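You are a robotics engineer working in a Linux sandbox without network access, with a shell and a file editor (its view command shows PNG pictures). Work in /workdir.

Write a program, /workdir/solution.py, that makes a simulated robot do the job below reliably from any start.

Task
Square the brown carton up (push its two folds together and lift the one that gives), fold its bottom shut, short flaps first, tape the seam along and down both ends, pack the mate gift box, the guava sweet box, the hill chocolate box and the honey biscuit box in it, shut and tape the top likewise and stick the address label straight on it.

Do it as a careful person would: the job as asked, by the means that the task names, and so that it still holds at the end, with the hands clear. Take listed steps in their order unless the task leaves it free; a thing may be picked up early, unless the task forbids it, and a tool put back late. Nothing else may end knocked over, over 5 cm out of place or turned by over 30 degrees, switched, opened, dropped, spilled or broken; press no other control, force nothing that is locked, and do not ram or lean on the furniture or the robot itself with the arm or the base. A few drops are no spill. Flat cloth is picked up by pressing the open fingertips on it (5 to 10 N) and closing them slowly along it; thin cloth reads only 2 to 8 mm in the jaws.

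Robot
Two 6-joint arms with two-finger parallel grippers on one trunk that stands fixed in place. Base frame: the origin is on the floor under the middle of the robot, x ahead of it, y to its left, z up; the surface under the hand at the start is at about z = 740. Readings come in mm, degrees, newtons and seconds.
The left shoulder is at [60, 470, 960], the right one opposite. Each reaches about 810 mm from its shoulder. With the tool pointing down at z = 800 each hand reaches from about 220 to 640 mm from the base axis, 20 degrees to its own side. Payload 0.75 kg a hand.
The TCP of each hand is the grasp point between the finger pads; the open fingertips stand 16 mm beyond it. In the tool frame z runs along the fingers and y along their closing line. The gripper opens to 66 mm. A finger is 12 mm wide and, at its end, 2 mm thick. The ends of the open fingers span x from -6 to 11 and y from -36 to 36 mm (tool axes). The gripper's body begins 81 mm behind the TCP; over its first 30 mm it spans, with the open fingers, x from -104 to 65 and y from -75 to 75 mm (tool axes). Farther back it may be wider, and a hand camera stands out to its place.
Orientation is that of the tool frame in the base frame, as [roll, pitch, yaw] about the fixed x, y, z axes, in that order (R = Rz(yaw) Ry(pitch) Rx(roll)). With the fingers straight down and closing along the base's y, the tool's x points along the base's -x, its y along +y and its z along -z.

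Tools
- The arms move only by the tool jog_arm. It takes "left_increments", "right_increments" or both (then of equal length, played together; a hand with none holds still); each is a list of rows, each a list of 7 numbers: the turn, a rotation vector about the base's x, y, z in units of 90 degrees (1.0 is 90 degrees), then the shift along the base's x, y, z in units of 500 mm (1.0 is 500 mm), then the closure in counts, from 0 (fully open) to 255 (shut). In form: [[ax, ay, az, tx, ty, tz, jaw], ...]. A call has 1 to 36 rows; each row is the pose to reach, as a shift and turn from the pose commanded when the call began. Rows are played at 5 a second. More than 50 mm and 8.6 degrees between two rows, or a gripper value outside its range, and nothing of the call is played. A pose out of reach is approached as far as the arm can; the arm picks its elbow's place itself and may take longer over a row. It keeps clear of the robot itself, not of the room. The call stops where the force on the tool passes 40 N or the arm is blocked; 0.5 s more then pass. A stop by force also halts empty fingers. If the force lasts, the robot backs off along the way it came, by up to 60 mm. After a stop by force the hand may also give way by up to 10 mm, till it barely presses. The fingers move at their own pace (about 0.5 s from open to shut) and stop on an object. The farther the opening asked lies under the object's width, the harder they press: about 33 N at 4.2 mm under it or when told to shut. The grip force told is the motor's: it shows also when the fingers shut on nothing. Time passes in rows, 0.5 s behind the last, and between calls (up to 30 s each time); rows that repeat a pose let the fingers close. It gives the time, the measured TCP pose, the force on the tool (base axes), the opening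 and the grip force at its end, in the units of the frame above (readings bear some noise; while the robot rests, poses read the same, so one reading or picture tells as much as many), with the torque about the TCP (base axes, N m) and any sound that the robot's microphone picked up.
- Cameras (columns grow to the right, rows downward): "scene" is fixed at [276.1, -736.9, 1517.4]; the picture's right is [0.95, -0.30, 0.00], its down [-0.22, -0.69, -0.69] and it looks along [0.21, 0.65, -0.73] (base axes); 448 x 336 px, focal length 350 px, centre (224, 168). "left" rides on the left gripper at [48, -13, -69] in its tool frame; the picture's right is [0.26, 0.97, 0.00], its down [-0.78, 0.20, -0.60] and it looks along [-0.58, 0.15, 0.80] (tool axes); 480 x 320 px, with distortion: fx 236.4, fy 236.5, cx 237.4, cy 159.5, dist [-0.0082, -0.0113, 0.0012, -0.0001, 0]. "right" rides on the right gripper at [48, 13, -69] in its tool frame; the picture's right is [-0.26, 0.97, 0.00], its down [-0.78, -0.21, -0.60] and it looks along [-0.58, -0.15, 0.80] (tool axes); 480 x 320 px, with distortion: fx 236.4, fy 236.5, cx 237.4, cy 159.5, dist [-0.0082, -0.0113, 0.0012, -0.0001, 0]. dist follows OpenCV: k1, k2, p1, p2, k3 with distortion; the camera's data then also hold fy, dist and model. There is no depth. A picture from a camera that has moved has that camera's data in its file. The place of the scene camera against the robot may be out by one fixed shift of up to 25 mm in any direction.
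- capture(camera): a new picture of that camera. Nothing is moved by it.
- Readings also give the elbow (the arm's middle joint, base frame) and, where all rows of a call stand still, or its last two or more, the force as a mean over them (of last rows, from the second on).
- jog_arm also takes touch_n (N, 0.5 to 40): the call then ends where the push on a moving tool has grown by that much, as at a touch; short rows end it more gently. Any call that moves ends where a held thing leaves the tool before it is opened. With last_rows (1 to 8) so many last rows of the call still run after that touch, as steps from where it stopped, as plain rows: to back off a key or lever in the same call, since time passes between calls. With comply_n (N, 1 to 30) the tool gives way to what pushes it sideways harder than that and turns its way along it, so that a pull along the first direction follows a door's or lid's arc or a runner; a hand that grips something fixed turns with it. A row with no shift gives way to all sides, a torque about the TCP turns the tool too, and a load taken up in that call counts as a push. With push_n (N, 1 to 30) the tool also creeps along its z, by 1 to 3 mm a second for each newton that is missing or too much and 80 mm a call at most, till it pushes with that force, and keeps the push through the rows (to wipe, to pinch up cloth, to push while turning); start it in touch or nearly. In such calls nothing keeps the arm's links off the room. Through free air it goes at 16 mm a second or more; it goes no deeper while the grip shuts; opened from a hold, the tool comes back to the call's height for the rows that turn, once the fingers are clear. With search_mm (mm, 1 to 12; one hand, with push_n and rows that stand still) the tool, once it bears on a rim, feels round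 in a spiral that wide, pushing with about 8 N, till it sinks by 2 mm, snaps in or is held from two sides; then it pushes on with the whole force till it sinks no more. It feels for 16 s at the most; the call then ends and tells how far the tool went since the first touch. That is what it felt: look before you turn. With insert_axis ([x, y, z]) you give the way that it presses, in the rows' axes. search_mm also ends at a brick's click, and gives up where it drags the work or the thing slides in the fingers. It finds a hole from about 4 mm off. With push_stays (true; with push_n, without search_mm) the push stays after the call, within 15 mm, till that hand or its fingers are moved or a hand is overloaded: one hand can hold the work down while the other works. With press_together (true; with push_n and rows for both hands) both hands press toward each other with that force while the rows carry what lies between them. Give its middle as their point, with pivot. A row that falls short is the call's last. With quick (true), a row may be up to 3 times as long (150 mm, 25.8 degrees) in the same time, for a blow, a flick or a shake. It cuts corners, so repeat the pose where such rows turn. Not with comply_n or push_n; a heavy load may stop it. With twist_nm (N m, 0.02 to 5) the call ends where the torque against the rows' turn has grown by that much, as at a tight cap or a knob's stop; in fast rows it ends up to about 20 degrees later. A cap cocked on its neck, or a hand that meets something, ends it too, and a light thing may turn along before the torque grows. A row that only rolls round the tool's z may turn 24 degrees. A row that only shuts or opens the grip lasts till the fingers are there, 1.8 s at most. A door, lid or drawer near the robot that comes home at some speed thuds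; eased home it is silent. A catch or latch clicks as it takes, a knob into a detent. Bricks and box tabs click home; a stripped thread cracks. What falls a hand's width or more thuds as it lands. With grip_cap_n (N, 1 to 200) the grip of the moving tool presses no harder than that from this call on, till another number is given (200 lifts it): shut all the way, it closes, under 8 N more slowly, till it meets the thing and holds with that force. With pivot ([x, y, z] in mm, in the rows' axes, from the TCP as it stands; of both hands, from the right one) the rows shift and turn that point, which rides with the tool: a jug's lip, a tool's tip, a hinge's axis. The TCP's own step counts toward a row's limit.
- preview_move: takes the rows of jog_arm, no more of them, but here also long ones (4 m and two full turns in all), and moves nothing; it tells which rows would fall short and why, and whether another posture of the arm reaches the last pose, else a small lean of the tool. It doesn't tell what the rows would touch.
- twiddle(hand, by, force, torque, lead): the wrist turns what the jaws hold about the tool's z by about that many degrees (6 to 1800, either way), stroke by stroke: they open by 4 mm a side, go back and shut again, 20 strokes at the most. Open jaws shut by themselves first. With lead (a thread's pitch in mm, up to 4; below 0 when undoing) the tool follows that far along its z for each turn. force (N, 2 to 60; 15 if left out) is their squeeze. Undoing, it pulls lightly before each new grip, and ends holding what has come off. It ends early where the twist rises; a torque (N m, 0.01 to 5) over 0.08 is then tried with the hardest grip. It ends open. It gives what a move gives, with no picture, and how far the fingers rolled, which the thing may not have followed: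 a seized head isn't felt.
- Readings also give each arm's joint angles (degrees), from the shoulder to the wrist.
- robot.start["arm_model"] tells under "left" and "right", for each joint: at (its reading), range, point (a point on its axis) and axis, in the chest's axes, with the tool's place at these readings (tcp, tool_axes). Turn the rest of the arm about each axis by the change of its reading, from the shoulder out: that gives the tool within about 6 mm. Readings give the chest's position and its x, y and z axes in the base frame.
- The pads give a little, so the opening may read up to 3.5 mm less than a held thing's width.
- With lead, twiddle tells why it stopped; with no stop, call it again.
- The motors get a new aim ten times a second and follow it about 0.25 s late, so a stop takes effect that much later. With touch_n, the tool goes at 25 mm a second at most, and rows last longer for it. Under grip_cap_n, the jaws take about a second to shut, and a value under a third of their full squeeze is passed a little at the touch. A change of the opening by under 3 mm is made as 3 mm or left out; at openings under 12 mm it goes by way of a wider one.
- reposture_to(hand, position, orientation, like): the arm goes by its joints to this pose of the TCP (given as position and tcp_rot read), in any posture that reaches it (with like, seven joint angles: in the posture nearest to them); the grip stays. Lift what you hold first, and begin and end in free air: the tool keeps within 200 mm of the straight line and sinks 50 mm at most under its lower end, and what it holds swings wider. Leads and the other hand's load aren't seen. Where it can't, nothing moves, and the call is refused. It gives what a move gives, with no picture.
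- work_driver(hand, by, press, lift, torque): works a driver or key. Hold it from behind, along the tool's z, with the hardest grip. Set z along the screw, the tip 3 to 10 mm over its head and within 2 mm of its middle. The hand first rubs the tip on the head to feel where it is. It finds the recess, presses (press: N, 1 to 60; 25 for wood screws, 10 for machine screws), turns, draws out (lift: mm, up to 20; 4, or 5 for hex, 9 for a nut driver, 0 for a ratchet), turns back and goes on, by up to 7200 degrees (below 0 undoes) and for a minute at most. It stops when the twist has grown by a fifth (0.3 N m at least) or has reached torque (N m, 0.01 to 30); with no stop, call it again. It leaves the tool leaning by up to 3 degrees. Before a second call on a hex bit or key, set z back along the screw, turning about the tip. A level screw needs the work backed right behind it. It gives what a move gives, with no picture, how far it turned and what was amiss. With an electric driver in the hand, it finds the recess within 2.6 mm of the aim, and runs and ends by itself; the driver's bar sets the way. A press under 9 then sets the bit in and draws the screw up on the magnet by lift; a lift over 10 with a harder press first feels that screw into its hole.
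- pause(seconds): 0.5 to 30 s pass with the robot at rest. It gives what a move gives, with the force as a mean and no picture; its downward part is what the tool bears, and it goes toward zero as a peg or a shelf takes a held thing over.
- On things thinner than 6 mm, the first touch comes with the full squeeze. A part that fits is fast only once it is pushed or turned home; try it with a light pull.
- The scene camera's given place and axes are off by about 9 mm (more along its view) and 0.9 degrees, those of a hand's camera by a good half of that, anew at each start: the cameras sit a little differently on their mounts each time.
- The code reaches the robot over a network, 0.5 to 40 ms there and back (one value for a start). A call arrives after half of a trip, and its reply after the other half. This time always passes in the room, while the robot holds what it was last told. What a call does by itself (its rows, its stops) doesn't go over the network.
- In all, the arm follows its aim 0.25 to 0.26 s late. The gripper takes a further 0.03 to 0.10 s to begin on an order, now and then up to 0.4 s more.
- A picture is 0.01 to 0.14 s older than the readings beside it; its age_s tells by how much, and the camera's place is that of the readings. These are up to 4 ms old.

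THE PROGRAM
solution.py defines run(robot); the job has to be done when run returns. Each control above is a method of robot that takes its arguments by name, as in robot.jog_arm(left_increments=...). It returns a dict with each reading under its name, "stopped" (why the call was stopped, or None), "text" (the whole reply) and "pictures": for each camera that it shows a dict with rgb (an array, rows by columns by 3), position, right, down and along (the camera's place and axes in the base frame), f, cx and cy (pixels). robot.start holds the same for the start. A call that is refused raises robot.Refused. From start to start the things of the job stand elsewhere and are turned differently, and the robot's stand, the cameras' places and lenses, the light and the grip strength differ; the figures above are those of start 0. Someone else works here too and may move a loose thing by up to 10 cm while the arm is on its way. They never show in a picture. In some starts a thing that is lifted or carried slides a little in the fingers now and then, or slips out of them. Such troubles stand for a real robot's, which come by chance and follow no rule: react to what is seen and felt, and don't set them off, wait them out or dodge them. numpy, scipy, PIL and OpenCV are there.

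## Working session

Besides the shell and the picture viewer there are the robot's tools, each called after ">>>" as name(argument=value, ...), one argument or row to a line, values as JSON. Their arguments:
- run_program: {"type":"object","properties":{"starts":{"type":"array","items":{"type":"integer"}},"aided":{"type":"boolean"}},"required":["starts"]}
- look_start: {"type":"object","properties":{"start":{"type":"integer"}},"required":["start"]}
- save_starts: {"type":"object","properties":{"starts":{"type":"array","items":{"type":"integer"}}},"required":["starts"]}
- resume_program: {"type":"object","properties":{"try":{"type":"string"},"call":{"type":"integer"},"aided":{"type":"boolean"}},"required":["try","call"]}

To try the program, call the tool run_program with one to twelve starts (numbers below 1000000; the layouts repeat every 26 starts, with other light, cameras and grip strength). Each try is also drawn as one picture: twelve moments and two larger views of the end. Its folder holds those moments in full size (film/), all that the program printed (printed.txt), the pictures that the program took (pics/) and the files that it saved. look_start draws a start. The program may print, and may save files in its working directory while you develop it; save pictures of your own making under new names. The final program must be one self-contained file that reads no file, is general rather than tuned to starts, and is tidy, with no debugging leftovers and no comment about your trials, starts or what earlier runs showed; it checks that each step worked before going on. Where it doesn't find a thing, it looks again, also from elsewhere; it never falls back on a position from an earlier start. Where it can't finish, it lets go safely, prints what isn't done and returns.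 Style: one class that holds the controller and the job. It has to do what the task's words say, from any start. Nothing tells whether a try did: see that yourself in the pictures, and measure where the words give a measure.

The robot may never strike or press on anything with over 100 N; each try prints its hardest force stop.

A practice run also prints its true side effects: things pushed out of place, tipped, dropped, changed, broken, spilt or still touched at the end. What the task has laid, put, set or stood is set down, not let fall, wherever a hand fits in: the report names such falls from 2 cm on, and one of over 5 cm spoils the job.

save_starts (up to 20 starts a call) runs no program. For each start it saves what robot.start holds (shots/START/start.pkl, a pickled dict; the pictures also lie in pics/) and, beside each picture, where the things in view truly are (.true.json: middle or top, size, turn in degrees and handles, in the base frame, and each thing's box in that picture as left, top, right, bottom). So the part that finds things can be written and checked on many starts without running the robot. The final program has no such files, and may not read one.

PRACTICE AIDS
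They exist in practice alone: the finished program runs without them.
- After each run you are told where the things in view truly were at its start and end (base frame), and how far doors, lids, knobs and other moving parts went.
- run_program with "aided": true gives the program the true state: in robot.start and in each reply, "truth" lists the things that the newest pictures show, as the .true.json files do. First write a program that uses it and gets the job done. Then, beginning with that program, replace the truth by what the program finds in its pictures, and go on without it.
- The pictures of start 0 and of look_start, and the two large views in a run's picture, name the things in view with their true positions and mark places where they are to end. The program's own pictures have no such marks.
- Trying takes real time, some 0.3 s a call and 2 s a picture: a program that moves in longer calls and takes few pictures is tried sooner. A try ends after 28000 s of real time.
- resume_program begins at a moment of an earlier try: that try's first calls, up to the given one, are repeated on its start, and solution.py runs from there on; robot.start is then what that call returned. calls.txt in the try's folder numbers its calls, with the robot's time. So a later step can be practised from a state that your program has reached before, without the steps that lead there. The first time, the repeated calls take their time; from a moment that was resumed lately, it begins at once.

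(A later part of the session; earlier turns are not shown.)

```bash
cd /workdir; cat src/e_open.py src/f_flaps.py
```

```text
    # Opening the carton

    def overview(self):
        self.travel({h: [self.resting(h)] for h in HANDS})
        views = [self.look(h) for h in HANDS]
        self.see_boxes(views[:1])
        return views

    def find_card(self, views, shape, guesses, strides, spread):
        """Fits a model of the carton; looks again from higher up if the views do not bear it out."""
        for rise in (0, 50, 95):
            if rise:
                self.travel({h: [shifted(self.resting(h), vec(-.3, -SIDE[h] * .5, 1) * rise)] for h in HANDS})
                views = [self.look(h) for h in HANDS]
            best = None, .55
            for guess, share in itertools.product(guesses, (1, 0)):
                start = self.cover(views, lambda v: shape(*v), guess, np.multiply(strides, share))
                values, _, agree = self.fit(views, lambda v: [('card', shape(*v))], start, spread, (10, 6, 4) if share else (24, 14, 8, 4))
                best = max(best, (values, agree), key=lambda fit: fit[1])
                if agree > .7:
                    break
            if best[0] is not None:
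                return best[0]
        raise RuntimeError('the carton is not to be seen as it should be')

    def see_flat(self, views):
        self.flat = self.find_card(views, flat_shape, [self.flat], (8, 8, 2), (30, 30, 10))

    def see_tube(self, views, guesses):
        self.tube = self.find_card(views, tube_shape, guesses, (8, 8, 2, 4), (30, 30, 10, 20))
        corners = tube_shape(*self.tube).reshape(-1, 3)
        self.obstacles['carton'] = block((*corners.mean(0)[:2], TABLE), self.tube[2],
                                         (np.ptp(corners @ heading(self.tube[2])), 275, np.ptp(corners[:, 2])))

    def at_fold(self, hand, point, yaw, opening=OPEN, lean=15):
        """A hand that leans away from the flat carton, with its lower fingertip at a point."""
        out = heading(yaw) * SIDE[hand]
        return tips_at(point, leaning(-heading(yaw + 90), (out, lean)), opening, -SIDE[hand])

    def at_folds(self, x, y, yaw, heights=(TABLE, TABLE)):
        """Both hands with a fingertip just outside a fold."""
        return {LEFT: self.at_fold(LEFT, vec(x, y, heights[0]) - 16 * heading(yaw), yaw, 0, 38),
                RIGHT: self.at_fold(RIGHT, vec(x, y, heights[1]) + 424 * heading(yaw), yaw)}

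    def flat_cost(self, x, y, yaw):
        """How ill a place of the flat carton suits the work on it."""
        fold, u, w = vec(x, y, TABLE + 5), heading(yaw), heading(yaw + 90)
        rim = np.array([fold + u * a + w * b + Z * z for a in range(0, 421, 30) for b in range(-138, 139, 46) for z in (0, 70)])
        blocks = self.blocks('table', 'carton', *BOXES)
        gaps = [clearance(rim, blocks) - 14] + [clearance(self.body(*hand), blocks) - 8 for hand in self.at_folds(x, y, yaw).items()]
        gaps += [x - 360, 435 - x, y + 55, 3 * (8 - abs(yaw + 90))]
        return (abs(x - 395) + abs(y + 10) + abs(yaw + 90)) / 10 - 4 * sum(min(0, gap) for gap in gaps)

    def flat_spot(self, yaw):
        return vec(*min(itertools.product(range(367, 500, 7), range(-45, 56, 10), [yaw]), key=lambda s: self.flat_cost(*s)))

    def on_flat(self, hand, place, distance, lean):
        """Shut fingers on the flat carton, at a distance from its left fold, leaning toward their shoulder."""
        point = vec(*place[:2], TABLE + 12) + heading(place[2]) * distance
        return tips_at(point, leaning(-X, (unit((SHOULDER[hand] - point) * (1, 1, 0)), lean)), 0)

    def drag_flat(self, holds, spot):
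        self.travel({LEFT: [self.resting(LEFT)]} | {h: [shifted(self.on_flat(h, self.flat, *holds[h]), 70 * Z)] for h in holds})
        before = self.flat
        self.see_flat([self.look(h) for h in HANDS])
        if norm(self.flat - before) < 25:
            self.move({h: [shifted(self.on_flat(h, self.flat, *holds[h]), -8 * Z)] for h in holds}, step=20, hold=1)
            press = {h: (self.tips(h)[2] - TABLE - 12 - 7) * Z for h in holds}
            self.move({h: [shifted(self.on_flat(h, self.flat + (spot - self.flat) * k, *holds[h]), press[h]) for k in (0, .35, .7, 1.06)]
                       for h in holds}, step=18, swing=4, hold=1)
            self.move({h: [shifted(self.pose(h), 50 * Z, 0)] for h in holds})
            self.flat = spot

    def place_flat(self):
        """Brings the flat carton to where both hands reach its folds freely; only two hands can turn it."""
        for attempt in range(8):
            self.see_flat(self.overview())
            lean = next((a for a in range(10, 42, 3) if leeway(LEFT, shifted(self.on_flat(LEFT, self.flat, 45, a), 70 * Z)) > 3), None)
            spot = self.flat_spot(-90 if lean else self.flat[2])
            in_place = self.flat_cost(*self.flat) < self.flat_cost(*spot) + 12 + 6 * attempt
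            self.keep_free = self.body(LEFT, self.at_folds(*(self.flat if in_place else spot))[LEFT])
            if self.make_room():
                continue
            if in_place:
                return
            self.drag_flat({LEFT: (45, lean), RIGHT: (320, 10)} if lean else {RIGHT: (205, 0)}, spot)

    def pinch_folds(self):
        """Sets a fingertip of each hand against a fold. Returns the right one's place, or None if that fails."""
        def poses(*heights):
            return {h: [self.at_folds(*self.flat, z)[h] for z in heights] for h in HANDS}

        self.travel(poses((TABLE + 75,) * 2))
        before = self.flat
        self.see_flat([self.look(h) for h in HANDS])
        if norm(self.flat - before) > 9:
            return None
        self.move(poses((TABLE + 22,) * 2, (TABLE - 4,) * 2), step=20, hold=1)
        heights = [self.tips(hand, -SIDE[hand])[2] + lift for hand, lift in ((LEFT, -4), (RIGHT, 6))]
        if max(heights) < TABLE + 20:
            self.move(poses(heights))
            self.settle([RIGHT], 1.5, 3)
            for push in (44, 10, 8, 8):
                self.go(RIGHT, shifted(self.goal[RIGHT], -push * heading(self.flat[2])), step=10)
                if self.lag(RIGHT) @ -heading(self.flat[2]) > 15:
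                    return self.tips(RIGHT, -1)
        self.move({h: [shifted(self.pose(h), 70 * Z)] for h in HANDS})
        return None

    def swing_wall(self, foot, *arc, **options):
        """Leads the right fingertip round the carton's right foot, through (angle, radius, push, press, lean)."""
        u = heading(self.flat[2])
        return self.go(RIGHT, *(self.at_fold(RIGHT, foot + radius * (u * cos(angle) + Z * sin(angle)) - push * u - press * Z,
                                             self.flat[2], OPEN, lean) for angle, radius, push, press, lean in arc), **options)

    def raise_fold(self, fold):
        """Lifts the right fold, pushes till it gives and takes the walls upright. Returns the right foot, or None."""
        u, stop = heading(self.flat[2]), self.tips(LEFT)
        foot = fold - 170 * u - 2 * Z
        self.swing_wall(foot, (1, 170, 20, 0, 15), (14, 170, 22, 0, 15), (28, 170, 16, 0, 15), step=10)
        for push in (30, 42, 54, 64):
            if self.swing_wall(foot, (28, 170, push, 0, 15), step=6, hold=1):
                break
            if norm(self.tips(RIGHT, -1) - self.tips(LEFT)) < norm(fold - stop) - 7:
                self.swing_wall(foot, *((a, 166, 10, 0, 15) for a in (34, 44, 55, 66, 76)), step=14)
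                foot = foot + ((self.tips(LEFT) - stop) @ u) * u
                if norm(self.lag(RIGHT)) < 30 and not self.swing_wall(foot, (84, 163, 8, 0, 11), (92, 163, 10, 2, 7), step=10):
                    return foot
                break
        self.swing_wall(foot, (28, 185, 0, 0, 15), (2, 200, 0, 0, 15), (2, 215, 0, -80, 15), step=20)
        self.go(LEFT, shifted(self.goal[LEFT], 70 * Z - 30 * u))
        return None

    def square_up(self):
        """Pushes the two folds together, lifts the right one, and takes the walls well past upright, as they spring back."""
        for _ in range(6):
            self.place_flat()
            fold = self.pinch_folds()
            foot = None if fold is None else self.raise_fold(fold)
            if foot is None:
                continue
            yaw = self.flat[2]
            u = heading(yaw)
            press = np.clip(13 + self.lag(RIGHT)[2], -6, 8)
            self.go(RIGHT, shifted(self.goal[RIGHT], -press * Z))
            self.go(LEFT, shifted(self.goal[LEFT], 60 * Z - 45 * u), shifted(self.goal[LEFT], 190 * Z - 150 * u), step=40)
            self.swing_wall(foot, *((a, 174, (135 - a) / 5, press + (210 - a) / 9, 7) for a in (100, 110, 119, 127, 135, 135)), step=15)
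            self.obstacles['carton'] = block((*(foot - 90 * u)[:2], TABLE), yaw, (320, 275, 172))
            self.swing_wall(foot, *((a, 174, 0, press + 7, 7) for a in (122, 108, 94, 82)), (74, 190, 0, 0, 7), (68, 260, 0, 0, 20), step=20)
            self.see_tube(self.overview(), [(*(foot - 2 * HALF_LENGTH * u)[:2], yaw, angle) for angle in (70, 35, 3)])
            if self.tube[3] > 55:
                return
            del self.obstacles['carton']
            if self.tube[3] > 12:
                break
            self.flat = self.tube[:3]
        raise RuntimeError('the carton does not open')

    def hanging(self, hinge, yaw, tip, opening=0):
        """The right hand on the long flap by which the opened carton is tipped upright."""
        axis, side, out = (turn(Z * yaw) @ turn(Y * tip)).T
        way = axis * cos(20) + side * sin(20)
        return hinge - 64 * axis - 10 * side, axes(way, np.cross(way, out)), opening

    def stand_up(self):
        """Takes the opened carton by its upper bottom flap and stands it bottom up."""
        for _ in range(3):
            x, y, yaw, angle = self.tube
            u, yaw = heading(yaw), yaw + 90
            wall = 2 * HALF_WIDTH * (u * cos(angle) + Z * sin(angle))
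            hinge = vec(x, y, TABLE + 3) + HALF_LENGTH * u + wall - WALL / 2 * heading(yaw)
            self.travel({RIGHT: [backed(self.hanging(hinge + up * Z, yaw, 12, OPEN), 52) for up in (110, -12)]}, step=60)
            self.go(RIGHT, self.hanging(hinge - 6 * Z, yaw, 7, OPEN), step=20)
            self.go(RIGHT, self.hanging(hinge - 2 * Z, yaw, 4), hold=4)
            if self.holds(RIGHT, 4, 2.2):
                break
            self.go(RIGHT, *(backed(self.hanging(hinge + up * Z, yaw, 12, OPEN), 52) for up in (-12, 110)))
            self.see_tube(self.overview(), [self.tube])
        else:
            raise RuntimeError('the flap is not to be gripped')
        to_middle = HALF_WIDTH * vec(-sin(angle), cos(angle), 0)
        start, end = vec(440, -135, 990) + to_middle, vec(*BOTTOM_SPOT[:2], 975)
        way = [self.hanging(vec(x, hinge[1] + (-135 - hinge[1]) * tip / 90, z), yaw * (1 - tip / 90), tip)
               for x, z, tip in ((hinge[0] - 5, 960, 10), (365, 1000, 35), (400, 1000, 65), (440, 990, 90))]
        for share in np.linspace(.125, 1, 8):
            yaw = (BOTTOM_SPOT[2] - 180) * share
            way.append(self.hanging(start + (end - start) * share - turn(Z * yaw) @ to_middle, yaw, 90))
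        self.go(RIGHT, *way, shifted(way[-1], -30 * Z), step=24, swing=7.5, hold=3)
        self.settle([RIGHT], tries=1)
        self.go(RIGHT, shifted(way[-1], -51 * Z), step=8, hold=1)
        self.grip([RIGHT], 40)
        self.go(RIGHT, backed(self.goal[RIGHT], 70))
        self.note_carton(TABLE + 2 * FLAP + WALL - 86, (*BOTTOM_SPOT, angle - 90, 0, 0, 0, 0))
        self.see_carton(self.overview())

    # The flaps

    def note_carton(self, rim, values):
        """`values` are those of carton_shape: place, shear and the flaps' angles."""
        self.carton = SimpleNamespace(rim=rim, place=vec(*values[:3]), shear=values[3], flaps=vec(*values[4:]))
        size = 2 * HALF_WIDTH + 6, 2 * HALF_LENGTH + 6 + 2 * HALF_WIDTH * abs(sin(values[3])), rim - TABLE + FLAP * cos(min(values[4:]))
        self.obstacles['carton'] = block((*values[:2], TABLE), values[2], size)

    def see_carton(self, views, play=8):
        c = self.carton
        self.note_carton(c.rim, self.find_card(views, lambda *v: carton_shape(c.rim, *v), [(*c.place, c.shear, *c.flaps)],
                                               (8, 8, 2, 0, 0, 0, 0, 0), (30, 30, 10, 8) + (play,) * 4))

    def frame(self, place=None):
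        """The middle of the carton's rim, and its axes along and across."""
        x, y, yaw = self.carton.place if place is None else place
        return vec(x, y, self.carton.rim), heading(yaw + 90), heading(yaw)

    def on_flap(self, hinge, out, angle, radius, tool, opening):
        """The outer fingertip on a flap that is folded in by an angle."""
        point = hinge + radius * (Z * cos(angle) - out * sin(angle)) + 2 * (out * cos(angle) + Z * sin(angle))
        return tips_at(point, tool, opening, np.sign(tool[:, 1] @ out))

    def on_short_flap(self, hand, angle, opening, place=None, shear=0, lean=17):
        """The left hand works the near short flap and the right hand the far one."""
        middle, along, across = self.frame(place)
        end, across = -SIDE[hand], turn(Z * shear) @ across
        out = end * np.cross(Z, across)
        tool = leaning(end * across, (end * across, lean - min(angle, 84) / 12), (out, min(angle / 2, 150 - angle, 45)))
        hinge = middle + end * HALF_LENGTH * along - 4 * Z - 12 * across
        return self.on_flap(hinge, out, angle, 66 - min(angle, 100) / 10, tool, opening)

    def fold_short_flaps(self, spot):
        """Squares the carton by its short flaps and folds them in; the right hand stays on the far one."""
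        for _ in range(3):
            c = self.carton
            pinch = {h: next(p for p in (self.on_short_flap(h, 0, 4, None, c.shear, lean) for lean in range(17, 42, 3))
                             if leeway(h, backed(p, 45)) > 3) for h in HANDS}
            self.travel({h: [backed(pinch[h], 48, OPEN)] for h in HANDS})
            self.move({h: [shifted(pinch[h], 0, OPEN)] for h in HANDS}, step=20)
            self.grip(HANDS, 0)
            if all(self.holds(h, 4, 2.2) for h in HANDS):
                break
            self.move({h: [shifted(pinch[h], 0, OPEN), backed(pinch[h], 48, OPEN)] for h in HANDS})
            self.see_carton(self.overview())
        else:
            raise RuntimeError('the short flaps are not to be gripped')
        self.move({h: [shifted(self.on_short_flap(h, 0, 4, c.place + (spot - c.place) * k, c.shear + (2 - c.shear) * k), 0, 0)
                       for k in (.25, .5, .75, 1)] for h in HANDS}, step=15, swing=4, hold=1)
        self.note_carton(c.rim, (*spot, 0, 0, 0, 0, 0))
        wipe = (8, 12), (16, 18), (24, 24), (34, 30), (46, 36), (60, 40), (75, 36), (90, 32), (102, 30)
        if not self.follow({h: [self.on_short_flap(h, *w) for w in wipe] for h in HANDS}):
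            raise RuntimeError('the short flaps do not fold')
        self.drop_lead(LEFT)
        self.move({LEFT: [shifted(self.on_short_flap(LEFT, 80, 30), up * Z) for up in (0, 40, 90)],
                   RIGHT: [self.on_short_flap(RIGHT, 97, opening) for opening in (20, 10, 0)]})

    def at_corner(self, roll, opening, up=0, beyond=0, inward=0):
        """The left jaws round the near end of the back flap, the inner finger on the short flap below it."""
        middle, along, across = self.frame()
        rolled = turn(np.cross(across, Z) * roll)
        tool = rolled @ turn(np.cross(along, across) * 12) @ leaning(-Z, (along, 50))
        point = (middle + (HALF_LENGTH + beyond) * along + (HALF_WIDTH - 3 - inward) * across
                 + (up - 2 + (18 - beyond / 2) * sin(roll)) * Z)
        return point - tool @ vec(16.4, -np.sign(tool[:, 1] @ rolled @ across) * opening / 2, FINGERTIP - 32), tool, opening

    def trap_short_flaps(self):
        """Bends the back flap in so far that it stays over the short flaps."""
        self.travel({LEFT: [self.at_corner(10, OPEN, 100, 60, 25)]})
        self.go(LEFT, *(self.at_corner(10, *a) for a in ((OPEN, 50, 15, 25), (OPEN, 35, 0, 25), (50, -8, 0, 18))), step=18)
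        self.go(LEFT, *(self.at_corner(roll, opening, -8, 0, 3) for roll, opening in ((20, 20), (36, 14), (50, 10))), step=15, swing=5)
        self.drop_lead(RIGHT)
        self.go(RIGHT, self.on_short_flap(RIGHT, 70, 0), shifted(self.on_short_flap(RIGHT, 35, 0), 40 * Z - 30 * self.frame()[2]))
        self.go(LEFT, self.at_corner(62, 7, -8, 0, 3), self.at_corner(72, 5, -8, 0, 3), swing=5, hold=1)
        self.go(LEFT, *(self.at_corner(*a) for a in ((55, 30, 0, 0, 8), (48, 44, 12, 50, 14), (30, 44, 70, 80))), step=22)
        self.note_carton(self.carton.rim, (*self.carton.place, 0, 88, 88, 28, 0))
        self.see_carton(self.overview())

    def on_long_flap(self, hand, angle):
        """The left hand works the back flap and the right hand the front one."""
        middle, _, across = self.frame()
        out = -SIDE[hand] * across
        tool, face = leaning(-out, (out, 36 - 8 * SIDE[hand])), out * cos(angle) + Z * sin(angle)
        point = middle + HALF_WIDTH * out + 60 * (Z * cos(angle) - out * sin(angle))
        return tips_at(point + (2 + 6 * abs(face @ tool[:, 0])) * face, tool, OPEN)

    def fold_long_flaps(self):
        """Wipes both long flaps down at once, so that the light carton is not pushed about."""
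        first = dict(zip(HANDS, self.carton.flaps[2:]))
        self.travel({h: [backed(self.on_long_flap(h, first[h] - 14), 45)] for h in HANDS})
        self.move({h: [self.on_long_flap(h, first[h] - 6)] for h in HANDS}, step=20)
        if not self.follow({LEFT: [self.on_long_flap(LEFT, min(first[LEFT] + 13 * k, 92)) for k in range(8)],
                            RIGHT: [self.on_long_flap(RIGHT, a) for a in (0, 10, 20, 34, 48, 62, 76, 90)]}, gain=.5):
            raise RuntimeError('the long flaps do not fold')
        self.drop_lead(*HANDS)
        self.move({h: [self.on_long_flap(h, 66), self.on_long_flap(h, 45), backed(self.on_long_flap(h, 35), 50)] for h in HANDS}, step=20)
        self.note_carton(self.carton.rim, (*self.carton.place, 0, 88, 88, 52, 52))
        self.see_carton(self.overview())
```

```bash
cd /workdir; cat src/g_tape.py src/h_pack.py src/i_label.py src/z_tail.py; cat devrun.py; cat lg.py; cat vw.py; ls runs/078*
```

```text
    # Taping

    def on_handle(self, up, opening):
        """The right hand on the handle of the gun where it lies."""
        frame = turn(Z * self.gun[2])
        return vec(*self.gun[:2], TABLE + 29 + up) + frame @ HANDLE, frame @ turn(Y * -36) @ turn(X * 180), opening

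    def rolling(self, distance, up, tilt, aside=0):
        """The right hand with the gun's roller at a place by the seam, and its handle raised by `tilt`."""
        middle, along, across = self.frame()
        frame = np.column_stack([-along * cos(tilt) - Z * sin(tilt), Z * cos(tilt) - along * sin(tilt), -across])
        roller = middle + distance * along + aside * across + (up + 2) * Z
        return roller + frame @ (vec(*self.gun_grip[:3]) - ROLLER), frame @ turn(Y * -self.gun_grip[3]) @ turn(X * 180), 0

    def held_gun(self, grip, pose):
        """Origin and axes of the gun in a hand, from the place of the TCP on it and the angle it has sagged to."""
        frame = pose[1] @ turn(X * 180) @ turn(Y * grip[3])
        return pose[0] - frame @ grip[:3], frame

    def take_gun(self):
        for _ in range(5):
            if self.gun is None:
                self.search(RIGHT, 'tape gun', lambda views: self.seek_gun(views, self.cells[..., 1] < -250), vec(450, -520, 0))
            before = self.gun
            self.travel({RIGHT: [self.on_handle(140, OPEN)]})
            if not self.seek_gun([self.look(RIGHT)], np.linalg.norm(self.cells[..., :2] - before[:2], axis=2) < 240):
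                self.gun = None
            elif norm(self.gun[:2] - before[:2]) < 25 and abs(wrap(self.gun[2] - before[2])) < 12:
                self.go(RIGHT, self.on_handle(42, 56))
                self.settle([RIGHT])
                self.go(RIGHT, self.on_handle(0, 56), step=15)
                self.settle([RIGHT], tries=1)
                self.grip([RIGHT], 0)
                if self.holds(RIGHT, 23, 3) and not self.go(RIGHT, self.on_handle(70, 0), step=12):
                    self.gun_grip = vec(-56, -17, -2, 51)
                    origin, frame = self.held_gun(self.gun_grip, (np.zeros(3), np.eye(3)))
                    self.load[RIGHT] = GUN_HULL @ frame.T + origin
                    del self.obstacles['gun']
                    self.go(RIGHT, self.on_handle(170, 0), step=25)
                    return
                self.go(RIGHT, self.on_handle(0, 0), self.on_handle(0, 56), self.on_handle(60, 56), step=15)
        raise RuntimeError('the tape gun is not to be gripped')

    def put_gun(self):
        self.travel({RIGHT: [self.on_handle(170, 0)]}, step=50, swing=10)
        self.go(RIGHT, self.on_handle(75, 0))
        self.go(RIGHT, self.on_handle(0, 0), step=12, hold=1)
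        self.grip([RIGHT], 56)
        self.load[RIGHT] = np.zeros((0, 3))
        self.go(RIGHT, self.on_handle(110, 56), step=25)
        self.obstacles['gun'] = block((*self.gun[:2], TABLE), self.gun[2], (307, 125, 58))

    def see_gun(self, view):
        """Finds how the gun sits in the fingers."""
        pose = self.pose(RIGHT)
        values, _, agree = self.fit([view], lambda v: [('red', gun_shape(*self.held_gun(v, pose)))], self.gun_grip, (6, 1, 4, 4), (16, 8, 4, 3))

    def astride(self, up):
        """The left hand with a fingertip on each long flap."""
        middle, along, _ = self.frame()
        return tips_at(middle + 62 * along + (up + 2) * Z, leaning(-along, (along, 38)), OPEN)

    def beside_seam(self, up):
        """The left hand with both fingertips on the back flap, clear of the tape."""
        middle, along, across = self.frame()
        return tips_at(middle + 20 * along + 70 * across + (up + 2) * Z, leaning(across, (across, 45)), 56)

    def tape(self):
        """Rolls the tape up the far end, along the seam and down the near end, while the left hand holds the carton."""
        self.take_gun()
        self.travel({RIGHT: [self.rolling(-175, 30, 86, -60)]}, step=50, swing=10)
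        views = [self.look(h) for h in HANDS]
        self.see_gun(views[1])
        self.see_carton(views[:1])
        self.travel({LEFT: [self.astride(75)]})
        self.go(LEFT, self.astride(40), self.astride(-12), step=15)
        self.go(RIGHT, self.rolling(-160, -10, 86), self.rolling(-158, -52, 86))
        self.settle([RIGHT])
        self.go(RIGHT, self.rolling(-124, -52, 86), step=10, hold=1)
        self.go(RIGHT, *(self.rolling(*a) for a in ((-123, -4, 84), (-115, 6, 76), (-98, 4, 70), (-62, 2, 66))), step=10, swing=4)
        self.go(RIGHT, shifted(self.goal[RIGHT], -self.lag(RIGHT) * (.7, .7, 0)))
        self.go(LEFT, self.astride(15), shifted(self.astride(40), 40 * self.frame()[2]), self.beside_seam(35), swing=8)
        self.go(LEFT, self.beside_seam(-12), step=12)
        self.go(RIGHT, *(self.rolling(*a) for a in ((-30, 2, 60), (40, 2, 52), (120, 2, 44), (138, 2, 40))), step=14, swing=4)
        self.go(RIGHT, *(self.rolling(*a) for a in ((124, -8, 40), (116, -16, 40), (116, -44, 43))), step=7, swing=4, hold=1)
        self.heard = ''
        for way in (146, -40, 54), (160, -15, 58), (170, 15, 58), (170, 55, 58), (170, 100, 58):
            self.go(RIGHT, self.rolling(*way), step=15)
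            if 'snap' in self.heard:
                break
        self.go(RIGHT, self.rolling(170, 70, 58), self.rolling(170, 70, 58, -120))
        self.go(LEFT, self.beside_seam(50))
        self.put_gun()
        self.note_carton(self.carton.rim, (*self.carton.place, 0, 90, 90, 90, 90))
        self.see_carton(self.overview())

    # Turning the carton over and packing it

    def at_walls(self, *way):
        """Both hands' fingertips against the long walls, through (place, height, roll, lean, gap)."""
        ways = {h: [] for h in HANDS}
        for hand, ((x, y, yaw), z, roll, lean, gap) in itertools.product(HANDS, way):
            out, up = -SIDE[hand] * heading(yaw), turn(heading(yaw) * roll) @ Z
            ways[hand].append(tips_at(vec(x, y, z) + (HALF_WIDTH + 2 + gap) * out, axes(-out * cos(lean) - up * sin(lean), up), OPEN))
        return ways

    def turn_over(self):
        """Squeezes the carton between both hands and rolls it onto its taped bottom."""
        if self.make_room():
            self.see_carton(self.overview())
        place = self.carton.place
        self.travel(self.at_walls((place, 905, 0, 32, 60)))
        self.move(self.at_walls((place, 852, 0, 32, 22)), step=20)
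        self.settle(HANDS, tries=1)
        self.move(self.at_walls((place, 856, 0, 32, -15)), step=10, hold=1)
        self.move(self.at_walls((place, 900, 0, 24, -15), (TURN_SPOT, 955, 0, 12, -15),
                                *((TURN_SPOT, 955, roll, 0, -15) for roll in (-45, -90, -135)), (TURN_SPOT, 955, -180, -12, -15),
                                (PACK_SPOT, 870, -180, -30, -15)), step=18, swing=7)
        self.move(self.at_walls((PACK_SPOT, 816, -180, -34, -15)), step=10, hold=1)
        self.move(self.at_walls((PACK_SPOT, 820, -180, -34, 30), (PACK_SPOT, 900, -180, -34, 70)), step=18)
        self.note_carton(TABLE + WALL + 3, (*PACK_SPOT, 0, 0, 0, 0, 0))
        self.see_carton(self.overview())

    def in_carton(self, name, end, height, tilt=0):
        """The left hand with a box whose underside is at a height over its stack's place."""
        middle, along, _ = self.frame()
        distance, lean, offset = STACKS[name]
        box = SimpleNamespace(foot=vec(*(middle + distance * along)[:2], height), yaw=yaw_of(along), size=self.boxes[name].size)
        position, tool, _ = self.box_grip(box, 1, lean, offset)
        return position, turn(along * tilt) @ tool, 0

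    def pack_box(self, name):
        """Tries to set a box on its stack in the carton; returns whether it lies there."""
        ends = self.packing_ends(name, self.boxes[name])
        if not ends:
            if not self.park(name, False):
                raise RuntimeError(f'the {name} is out of reach')
            return False
        end = min(ends, key=lambda e: abs(wrap(yaw_of(heading(self.boxes[name].yaw) * e) - 175)))
        if not self.take_box(LEFT, name, end, *STACKS[name][1:]):
            return False
        height = TABLE + 7 + sum(self.boxes[n].size[2] for n in self.packed if STACKS[n] == STACKS[name])
        over = self.carton.rim + FLAP + 20
        tilt = next((a for a in (0, 6, 12) if leeway(LEFT, self.in_carton(name, 1, over, a)) > 4), 18)
        if not self.carried(LEFT, name, self.travel({LEFT: [raised(self.goal[LEFT]), self.in_carton(name, 1, over, tilt)]}, step=55, swing=14)):
            return False
        self.go(LEFT, self.in_carton(name, 1, over - 70, tilt / 2), self.in_carton(name, 1, over - 110), step=22)
        self.settle([LEFT])
        self.go(LEFT, self.in_carton(name, 1, height - 3), step=14, hold=1)
        self.put_box(LEFT)
        self.go(LEFT, *(shifted(self.in_carton(name, 1, z, a), 0, OPEN) for z, a in ((over - 110, 0), (over - 70, tilt / 2), (over, tilt))))
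        return True

    def pack(self):
        for name in BOXES:
            if not any(self.pack_box(name) for _ in range(6)):
                raise RuntimeError(f'the {name} is not to be packed')
            self.packed.append(name)
        self.see_carton(self.overview())

    # The label

    def at_label(self, middle, yaw, slant, opening, back=0):
        """The left jaws on the free end of a level label, which they come at from the side by `slant`."""
        way = heading(yaw - slant)
        point = middle - 45 * heading(yaw) + 18 * heading(yaw + 90) - back * way
        return tips_at(point, axes(way * cos(20) - Z * sin(20), np.cross(way, Z)), opening)

    def on_top(self, distance, up, opening):
        """The right fingertips on the label."""
        middle, along, across = self.frame()
        return tips_at(middle + distance * along + 38 * across + (up + 2) * Z, leaning(-Z, (-across, 29)), opening)

    def take_label(self):
        """Peels the label off its feeder; returns the slant at which it is held."""
        near = vec(600, 100, TABLE) if self.label is None else vec(*self.label[:2], TABLE)
        self.search(LEFT, 'label', self.seek_label, near)
        middle, yaw = vec(*self.label[:2], TABLE + LABEL_HEIGHT), self.label[2]
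        slant = next((a for a in (55, 62, 70, 78) if leeway(LEFT, self.at_label(middle, yaw, a, 0), True) > 6), 55)
        self.repose(LEFT, self.at_label(middle + 60 * Z, yaw, slant, 32, 70), True)
        self.go(LEFT, self.at_label(middle, yaw, slant, 32, 45))
        self.settle([LEFT], 1.5)
        self.go(LEFT, self.at_label(middle, yaw, slant, 32), step=12)
        self.settle([LEFT], 1.5, 1)
        self.grip([LEFT], 0)
        self.go(LEFT, *(self.at_label(middle - back * heading(yaw) + up * Z, yaw, slant, 0)
                        for back, up in ((10, 20), (20, 50), (40, 90), (80, 160))), step=10)
        return slant

    def stick_label(self):
        slant = self.take_label()
        middle, along, across = self.frame()

        def over(distance, up, opening=0, back=0):
            return self.at_label(middle + distance * along + 40 * across + (up + 2) * Z, yaw_of(-along), slant, opening, back)

        self.go(LEFT, over(-12, 130), over(-12, 95))
        self.settle([LEFT], 1.5)
        self.look(RIGHT)
        self.go(LEFT, over(-10, 45), over(0, 12), step=8)
        self.travel({RIGHT: [self.on_top(-24, 90, 4)]})
        self.go(RIGHT, self.on_top(-24, 20, 4), self.on_top(-24, -5, 4), step=12)
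        self.go(RIGHT, self.on_top(-24, -5, 60), hold=2)
        self.go(LEFT, over(0, 12, 14), over(0, 12, 14, 40), step=7)
        self.go(LEFT, over(0, 70, 14, 110))
        self.go(RIGHT, self.on_top(-24, 15, 60), self.on_top(0, 15, 4), self.on_top(22, 15, 4), self.on_top(22, -5, 4), step=12, hold=1)
        self.go(RIGHT, self.on_top(22, -5, 60), hold=2)
        self.go(RIGHT, self.on_top(22, 80, 60))
        self.repose(LEFT, self.resting(LEFT), False)
        self.overview()

    # The whole job

    def steps(self):
        def shut(side, spot):
            return [(f'fold the short {side} flaps', lambda: self.fold_short_flaps(spot)), (f'trap the short {side} flaps', self.trap_short_flaps),
                    (f'fold the long {side} flaps', self.fold_long_flaps), (f'tape the {side}', self.tape)]

        return [('find the things', self.survey), ('make room', self.make_room), ('place', lambda: None),
                ('square the carton up', self.square_up), ('stand it up', self.stand_up), *shut('bottom', BOTTOM_SPOT),
                ('turn it over', self.turn_over), ('pack the boxes', self.pack), *shut('top', TOP_SPOT), ('stick the label on', self.stick_label)]

    def run(self):
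        for name, step in self.steps():
            step()


def run(robot):
    CartonJob(robot).run()
"""development wrapper: logging, checkpoints, resume"""
import sys,os,time,pickle,glob,traceback,re
sys.path.insert(0,'/workdir')
import numpy as np, cv2
import job
from job import *
np.set_printoptions(precision=1,suppress=True,linewidth=220)
LOG=open('log.txt','w')
def log(*a): print(*a,file=LOG,flush=True)
def say(*a): print(*a); log(*a)
class Link:
    def __init__(s,robot,n=0): s.r=robot; s.start=robot.start; s.Refused=robot.Refused; s.n=n; s.truth={}; s.wall={}; s.fresh={}; s.note(robot.start)
    def note(s,r):
        s.fresh={t['name']:t for t in r.get('truth') or []}; s.truth.update(s.fresh)
    def __getattr__(s,name):
        def call(**kw):
            t=time.time(); r=getattr(s.r,name)(**kw); s.n+=1; s.wall[name]=s.wall.get(name,0)+time.time()-t; s.note(r); return r
        return call
    def brief(s):
        f=s.fresh; out=[]
        for k in ('brown carton','brown carton back wall'):
            if k in f: out.append('%s %s %s %s'%(k[13:] or 'front',f[k]['centre'],f[k].get('yaw',''),f[k].get('tilt','')))
        out+=['%s %.0f'%(''.join(w[0] for w in n.split()[2:]),t['now']) for n,t in sorted(f.items()) if 'now' in t]
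        return ' '.join(out)
def where():
    return '>'.join('%s:%d'%(f.name,f.lineno) for f in traceback.extract_stack() if f.filename.endswith('job.py') and f.name not in('go','move','grip','send','run'))[-60:]
class Dev(CartonJob):
    watch=()
    def send(self,rows,**o):
        r=super().send(rows,**o); w=where()
        extra=[l for l in self.now['text'].split('\n') if not l.startswith(('left_','right_','chest','time_s','left joints','right joints','stops so far','truth'))]
        log('#%d t%.0f %s rows %d'%(self.robot.n,self.now['time_s'],w,max(map(len,rows.values()))),*['| %s tips %s lag %s F %s w %.1f q %s'%(h[0],self.tips(h),self.lag(h),self.force(h),self.read(h)[2],self.joints(h).round().astype(int)) for h in rows],[e[:150] for e in extra] or '')
        if any(re.search(k,w) for k in self.watch): self.peek()
        elif self.robot.fresh and not w.startswith(('survey','make_room')): log('      T',self.robot.brief())
        return r
    def peek(self,cam='scene'):
        P=self.robot.capture(camera=cam)['pictures'][cam]; cv2.imwrite('p%03d.png'%self.robot.n,P['rgb'][...,::-1]); log('      P%d'%self.robot.n,self.robot.brief())
    def view_of(self,hand,shot,joints,pose):
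        pickle.dump(dict(hand=hand,shot=shot,joints=joints,pose=pose,truth=self.robot.fresh,fault=self.fault,tint=dict(self.table_tint)),open('v%03d.pkl'%self.robot.n,'wb'))
        v=super().view_of(hand,shot,joints,pose); v.n=self.robot.n; log('#%d look'%v.n,hand,where(),self.robot.brief()); return v
    def fit(self,views,model,guess,*a,**k):
        r=super().fit(views,model,guess,*a,**k); log('   fit',where(),vec(*guess),'->',r[0],'sd',r[1],'agree %.2f'%r[2])
        for v in views:
            if not hasattr(v,'im'): v.im=cv2.resize(np.uint8(v.rgb[...,::-1]),None,fx=1.5,fy=1.5)
            if len(views)>2 and (len(guess)<7 and k.get('calibrate') or len(guess)==4): continue
            for c,F in model(r[0]): cv2.polylines(v.im,[np.int32(np.clip(q*1.5+.25,-3000,3000)*8) for q in self.project(v,F)],True,(255,255,0) if r[2]>.6 else (255,0,255),1,cv2.LINE_AA,3)
            cv2.imwrite('f%03d.png'%v.n,v.im)
        return r
def startno(): return int(os.getcwd().split('start')[-1])
def main(robot,src=None,first=0,last=99,watch=(),cls=Dev,extra=None):
    """src: run whose checkpoint before step `first` is taken up"""
    link=Link(robot); j=cls(link); j.watch=watch
    if src is not None:
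        n,state=pickle.load(open(glob.glob('/workdir/runs/%03d_start%d/ck%02d.pkl'%(src,startno(),first))[0],'rb')); j.__dict__.update(state); link.n=n; j.watch=watch
    t0=time.time(); steps=j.steps()
    def check(k):
        pickle.dump((link.n,{a:b for a,b in j.__dict__.items() if a!='robot'}|{'now':{a:b for a,b in j.now.items() if a not in('pictures','truth')}}),open('ck%02d.pkl'%k,'wb'))
    try:
        for k in range(first,min(last+1,len(steps))):
            check(k); say('== step %d %s: call %d, sim %.0f, wall %.0f'%(k,steps[k][0],link.n,j.now['time_s'],time.time()-t0)); steps[k][1]()
        check(k+1); say('== end: call %d, sim %.0f, wall %.0f'%(link.n,j.now['time_s'],time.time()-t0),{a:round(b) for a,b in link.wall.items()})
        if extra: extra(j)
    except Exception as e:
        say('FAILED at call',link.n,traceback.format_exc()[-700:])
    return j
import sys,glob,re
# lg.py RUN[_START] [first call] [last call]
a=sys.argv[1].split('_'); f=glob.glob('/workdir/runs/%03d_start%s/log.txt'%(int(a[0]),a[1] if len(a)>1 else '*'))[0]
lo=int(sys.argv[2]) if len(sys.argv)>2 else 0; hi=int(sys.argv[3]) if len(sys.argv)>3 else 10**9; n=0
Q=len(sys.argv)>4
for l in open(f):
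    m=re.match(r'#(\d+)',l)
    if m: n=int(m.group(1))
    if not lo<=n<=hi: continue
    l=l.rstrip()
    if not Q: l=re.sub(r' q \[[^\]]*\]','',l)
    l=re.sub(r'(-?\d+)\.\d?(?=[ \],])',lambda m:str(round(float(m.group(0)))),l); l=re.sub(r' +',' ',l).replace('[ ','[').replace(' ]',']')
    l=re.sub(r'\S*>(\w+:\d+>\w+:\d+)',r'\1',l); l=re.sub(r'>(travel|look|follow|settle):\d+',r'>\1',l); l=re.sub(r' back wall \[[^\]]*\]','',l); l=l.replace('rows ','r').replace(' tips','').replace(',','')
    if ' look ' in l: l=l.split('>look')[0]
    print(l[:250])
import sys,cv2,numpy as np,glob
# usage: vw.py run cols scale name1 name2 ...   (names ending with ~ are turned by 180)
def main(run,cols,scale,names,out='view/a.png'):
    import os
    if os.path.exists(out): os.remove(out)
    R=glob.glob('/workdir/runs/%03d_%s'%(int(run.split('_')[0]),'start'+run.split('_')[1] if '_' in run else '*'))[0]+'/'
    fs=[]
    for n in names:
        fl=n.endswith('~'); n=n.rstrip('~')
        fs+=[(f,fl) for f in sorted(glob.glob(R+n+'.png'))]
    ims=[]
    for f,fl in fs:
        i=cv2.imread(f)
        if fl: i=np.ascontiguousarray(i[::-1,::-1])
        i=cv2.resize(i,None,fx=scale,fy=scale,interpolation=cv2.INTER_CUBIC if scale>1 else cv2.INTER_AREA)
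        cv2.putText(i,f.split('/')[-1][:-4],(3,14),cv2.FONT_HERSHEY_SIMPLEX,0.5,(0,255,255),1); ims.append(i)
    h=max(i.shape[0] for i in ims); w=max(i.shape[1] for i in ims)
    M=np.zeros(((len(ims)+cols-1)//cols*h,cols*w,3),np.uint8)
    for k,i in enumerate(ims):
        r,c=divmod(k,cols); M[r*h:r*h+i.shape[0],c*w:c*w+i.shape[1]]=i
    cv2.imwrite(out,M)
if __name__=='__main__': main(sys.argv[1],int(sys.argv[2]),float(sys.argv[3]),sys.argv[4:])
calls.txt
ck03.pkl
f041.png
f042.png
f044.png
f054.png
f055.png
f057.png
f058.png
f083.png
f084.png
f086.png
f087.png
f089.png
f090.png
film
film.png
log.txt
p065.png
p067.png
p069.png
p071.png
p073.png
p075.png
p079.png
p081.png
pics
printed.txt
solution.py
v041.pkl
v042.pkl
v044.pkl
v054.pkl
v055.pkl
v057.pkl
v058.pkl
v083.pkl
v084.pkl
v086.pkl
v087.pkl
v089.pkl
v090.pkl
```

```bash
cd /workdir; python3 vw.py 078 3 1.2 p071 p073 p075 p079 p081 f083; python3 lg.py 075 150 200 | grep -v "seek_box\|look \| fit" | head -60
```

```text
#151 t156 square_up:996>place_flat:955 r5 | l [421 -41 755] lag [-3 2 -11] F [-8 14 13] w 0 | r [420 -314 755] lag [-2 0 -10] F [-9 -4 28] w 0.0
 T front [414 -110 744] -90 1 bbf -0 btf 0 bw 178 fbf 0 ftf 0 lbf -0 ltf 0 lw 2 rbf 0 rw 2
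#152 t157 square_up:996>place_flat:957 r5 | l [401 -58 752] lag [-7 -3 -4] F [-6 12 5] w 0 | r [403 -330 757] lag [-9 -6 -9] F [5 6 6] w 0.0
 T front [395 -127 742] -89 0 bbf -0 btf 0 bw 178 fbf 0 ftf 0 lbf -0 ltf 0 lw 2 rbf 0 rw 2
#153 t158 square_up:996>place_flat:959 r3 | l [400 -57 799] lag [1 -1 3] F [1 -3 -4] w 0 | r [403 -331 806] lag [0 1 1] F [-1 0 -4] w 0.0
 T front [394 -128 742] -89 0 bbf -0 btf 0 bw 178 fbf 0 ftf 0 lbf -0 ltf 0 lw 2 rbf 0 rw 2
#154 t161 overview:897>travel r7 | l [333 193 1114] lag [0 -1 3] F [5 -4 3] w 66 | r [335 -339 1111] lag [-1 1 1] F [0 0 -4] w 66.0
 T front [394 -128 742] -89 0 bbf -0 btf 0 bw 178 fbf 0 rbf 0 rw 2
#157 t163 pinch_folds:968>travel r7 | l [391 -22 832] lag [3 0 1] F [-6 6 1] w 66 | r [401 -402 832] lag [1 0 2] F [0 0 3] w 66.0
 T front [394 -128 742] -89 0 bbf -0 btf 0 bw 178 fbf 0 lbf -0 ltf 0 lw 2 rbf 0 rw 2
#160 t165 square_up:997>pinch_folds:974 r6 | l [394 -27 762] lag [-5 5 -15] F [2 -2 -1] w 66 | r [401 -405 762] lag [-5 1 -6] F [0 -1 5] w 65 ['stopped in row 6 (right hand): the force on the tool passed its limit at 40 N (the readings are from after
 T front [394 -128 742] -89 0 btf 0 bw 178 fbf 0 ftf 0 lbf -0 ltf 0 lw 2 rbf 0 rtf 0 rw 2
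#161 t166 square_up:997>pinch_folds:979 r1 | l [398 -28 766] lag [-3 4 -9] F [1 -2 -4] w 66 | r [408 -406 771] lag [-6 2 -3] F [-1 -1 -4] w 66.0
 T front [394 -128 742] -89 0 btf 0 bw 178 fbf 0 ftf 0 lbf -0 ltf 0 lw 2 rbf 0 rtf 0 rw 2
#162 t167 pinch_folds:980>settle r1 | r [402 -404 769] lag [1 0 -1] F [0 -1 3] w 66.0
 T front [394 -128 742] -89 0 btf 0 bw 178 fbf 0 ftf 0 lbf -0 ltf 0 lw 2 rbf 0 rtf 0 rw 2
#163 t168 square_up:997>pinch_folds:982 r4 | r [405 -379 767] lag [-3 13 1] F [4 -9 -2] w 66.0
 T front [395 -115 742] -89 0 bbf -0 btf 0 bw 178 ftf 0 lbf -0 ltf 0 lw 2 rbf 0 rtf 0 rw 2
#164 t169 square_up:997>pinch_folds:982 r1 | r [406 -373 767] lag [-4 17 1] F [3 -10 -3] w 66.0
 T front [399 -110 742] -89 0 bbf -0 btf 0 bw 178 ftf 0 lbf -0 ltf 0 lw 2 rbf 0 rtf 0 rw 2
#165 t172 square_up:1003>swing_wall:990 r10 | r [412 -364 823] lag [-7 21 2] F [1 -12 -3] w 66.0
 P166 front [405 -104 758] -89 8 btf 0 bw 178 ftf 0 lbf -0 ltf 0 lw 2 rbf 0 rtf 0 rw 2
#167 t173 square_up:1004 r5 | l [418 8 754] lag [-22 -7 -16] F [7 0 0] w 0.0
 P168 front [405 -103 742] -89 0 btf 0 bw 160 ftf 0 lbf -0 ltf 0 lw 20 rbf 0 rtf 0 rw 20
#169 t176 square_up:1005>swing_wall:990 r12 | r [410 -232 924] lag [-6 5 -7] F [-3 -6 6] w 66.0
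 P170 front [407 -113 742] -90 0 bbf -0 btf 0 bw 100 fbf 0 ftf 0 lbf -0 ltf 0 lw 80 rbf 0 rtf 0 rw 80
#171 t178 square_up:1007>swing_wall:990 r6 | r [410 -203 922] lag [-8 15 -20] F [-9 -14 29] w 66.0
 P172 front [407 -116 742] -90 0 bbf -0 btf 0 bw 89 fbf 0 ftf 0 lbf -0 ltf 0 lw 91 rbf 0 rtf 0 rw 91
#173 t180 square_up:1008 r7 | l [397 146 939] lag [-5 4 -11] F [5 -4 -1] w 0.0
 P174 front [405 -116 742] -89 0 bbf -0 btf 0 bw 82 fbf 0 ftf 0 lbf -0 ltf 0 lw 98 rbf 0 rtf 0 rw 98
#175 t182 square_up:1009>swing_wall:990 r11 | r [408 -82 874] lag [-7 1 -17] F [-8 -12 17] w 66.0
 P176 front [405 -114 742] -89 0 bbf -0 btf 0 bw 45 fbf 0 ftf 0 lbf -0 ltf 1 lw 135 rbf 0 rtf 0 rw 135
#177 t186 square_up:1010>swing_wall:990 r18 | r [404 -310 993] lag [0 -1 2] F [0 0 -4] w 66.0
 P178 front [397 -138 742] -88 0 bbf -0 btf 0 bw 107 ftf 0 lbf -0 ltf 1 lw 73 rbf 0 rtf 0 rw 73
#179 t188 overview:897>travel r5 | l [337 187 1128] lag [-4 4 -10] F [2 0 -2] w 66 | r [340 -339 1114] lag [-5 1 -2] F [0 2 -4] w 66.0
 T front [397 -138 742] -88 0 bbf -0 btf 0 bw 107 fbf 0 lbf -0 ltf 1 lw 73 rbf 0 rtf 0 rw 73
== step 4 stand it up: call 181 sim 188 wall 520
#182 t192 stand_up:1035>travel r14 | r [255 -215 918] lag [0 0 0] F [1 2 2] w 66.0
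 T front [397 -138 742] -88 0 bbf -0 btf 0 bw 107 fbf 0 lbf -0 ltf 1 lw 73 rbf 0 rtf 0 rw 73
#183 t193 stand_up:1036 r3 | r [301 -196 909] lag [0 1 0] F [-1 -3 4] w 66.0
 P184 front [397 -138 742] -88 0 bbf -0 btf 0 bw 107 fbf 0 lbf -0 ltf 1 lw 73 rbf 0 rtf 0 rw 73
#185 t194 stand_up:1037 r5 | r [301 -195 912] lag [0 0 -1] F [0 -2 4] w 2.5
 P186 front [397 -138 742] -88 0 bbf -3 btf 0 bw 107 fbf 0 lbf -0 ltf 1 lw 73 rbf 0 rtf 0 rw 73
#188 t203 stand_up:1051 r38 | r [295 -151 994] lag [2 -1 0] F [0 1 1] w 2.5
 P189 front [413 -27 880] 150 86 bbf -3 btf 0 bw 104 fbf 0 lbf -0 ltf 1 lw 76 rbf 0 rtf 0 rw 76
#190 t204 stand_up:1053 r4 | r [295 -150 977] lag [2 -2 -4] F [0 1 6] w 2.5
 P191 front [418 -23 877] 150 90 bbf 0 btf 0 bw 104 fbf 0 lbf -0 ltf 1 lw 76 rbf 0 rtf 0 rw 76
#192 t206 stand_up:1054 r1 | r [294 -150 974] lag [3 -2 0] F [0 1 5] w 40.6
 P193 front [418 -22 876] 150 90 bbf 0 btf 0 bw 104 fbf 0 lbf -0 ltf 1 lw 76 rbf 0 rtf 0 rw 76
#194 t207 stand_up:1055 r3 | r [276 -140 1039] lag [1 0 0] F [0 0 -3] w 40.6
 P195 front [418 -22 876] 150 90 bbf 0 btf 0 bw 104 fbf 0 ftf 1 lbf -0 lw 76 rbf 0 rtf 0 rw 76
#196 t209 overview:897>travel r8 | l [334 191 1122] lag [-1 0 -5] F [5 -3 4] w 66 | r [334 -338 1111] lag [0 0 0] F [5 1 2] w 66.0
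 T front [418 -22 876] 150 90 bbf 0 btf 0 bw 104 fbf 0 lbf -0 ltf 1 lw 76 rbf 0 rtf 0 rw 76
== step 5 fold the short bottom flaps: call 198 sim 209 wall 628
#199 t211 fold_short_flaps:1097>travel r6 | l [251 -22 1036] lag [1 1 -1] F [-5 10 -5] w 66 | r [446 -158 1036] lag [2 -1 0] F [-6 -5 -3] w 66.0
 T front [418 -22 876] 150 90 bbf 0 btf 0 bw 104 fbf 0 ftf 1 lbf -0 ltf 1 lw 76 rbf 0 rtf 0 rw 76
#200 t212 <lambda>:1164>fold_short_flaps:1098 r3 | l [244 -31 988] lag [-1 0 1] F [6 -11 2] w 66 | r [453 -153 990] lag [1 0 -1] F [2 -1 3] w 66.0
 P201 front [418 -22 876] 150 90 bbf 0 btf 0 bw 104 fbf 0 ftf 1 lbf -0 ltf 1 lw 76 rbf 0 rtf 0 rw 76
```

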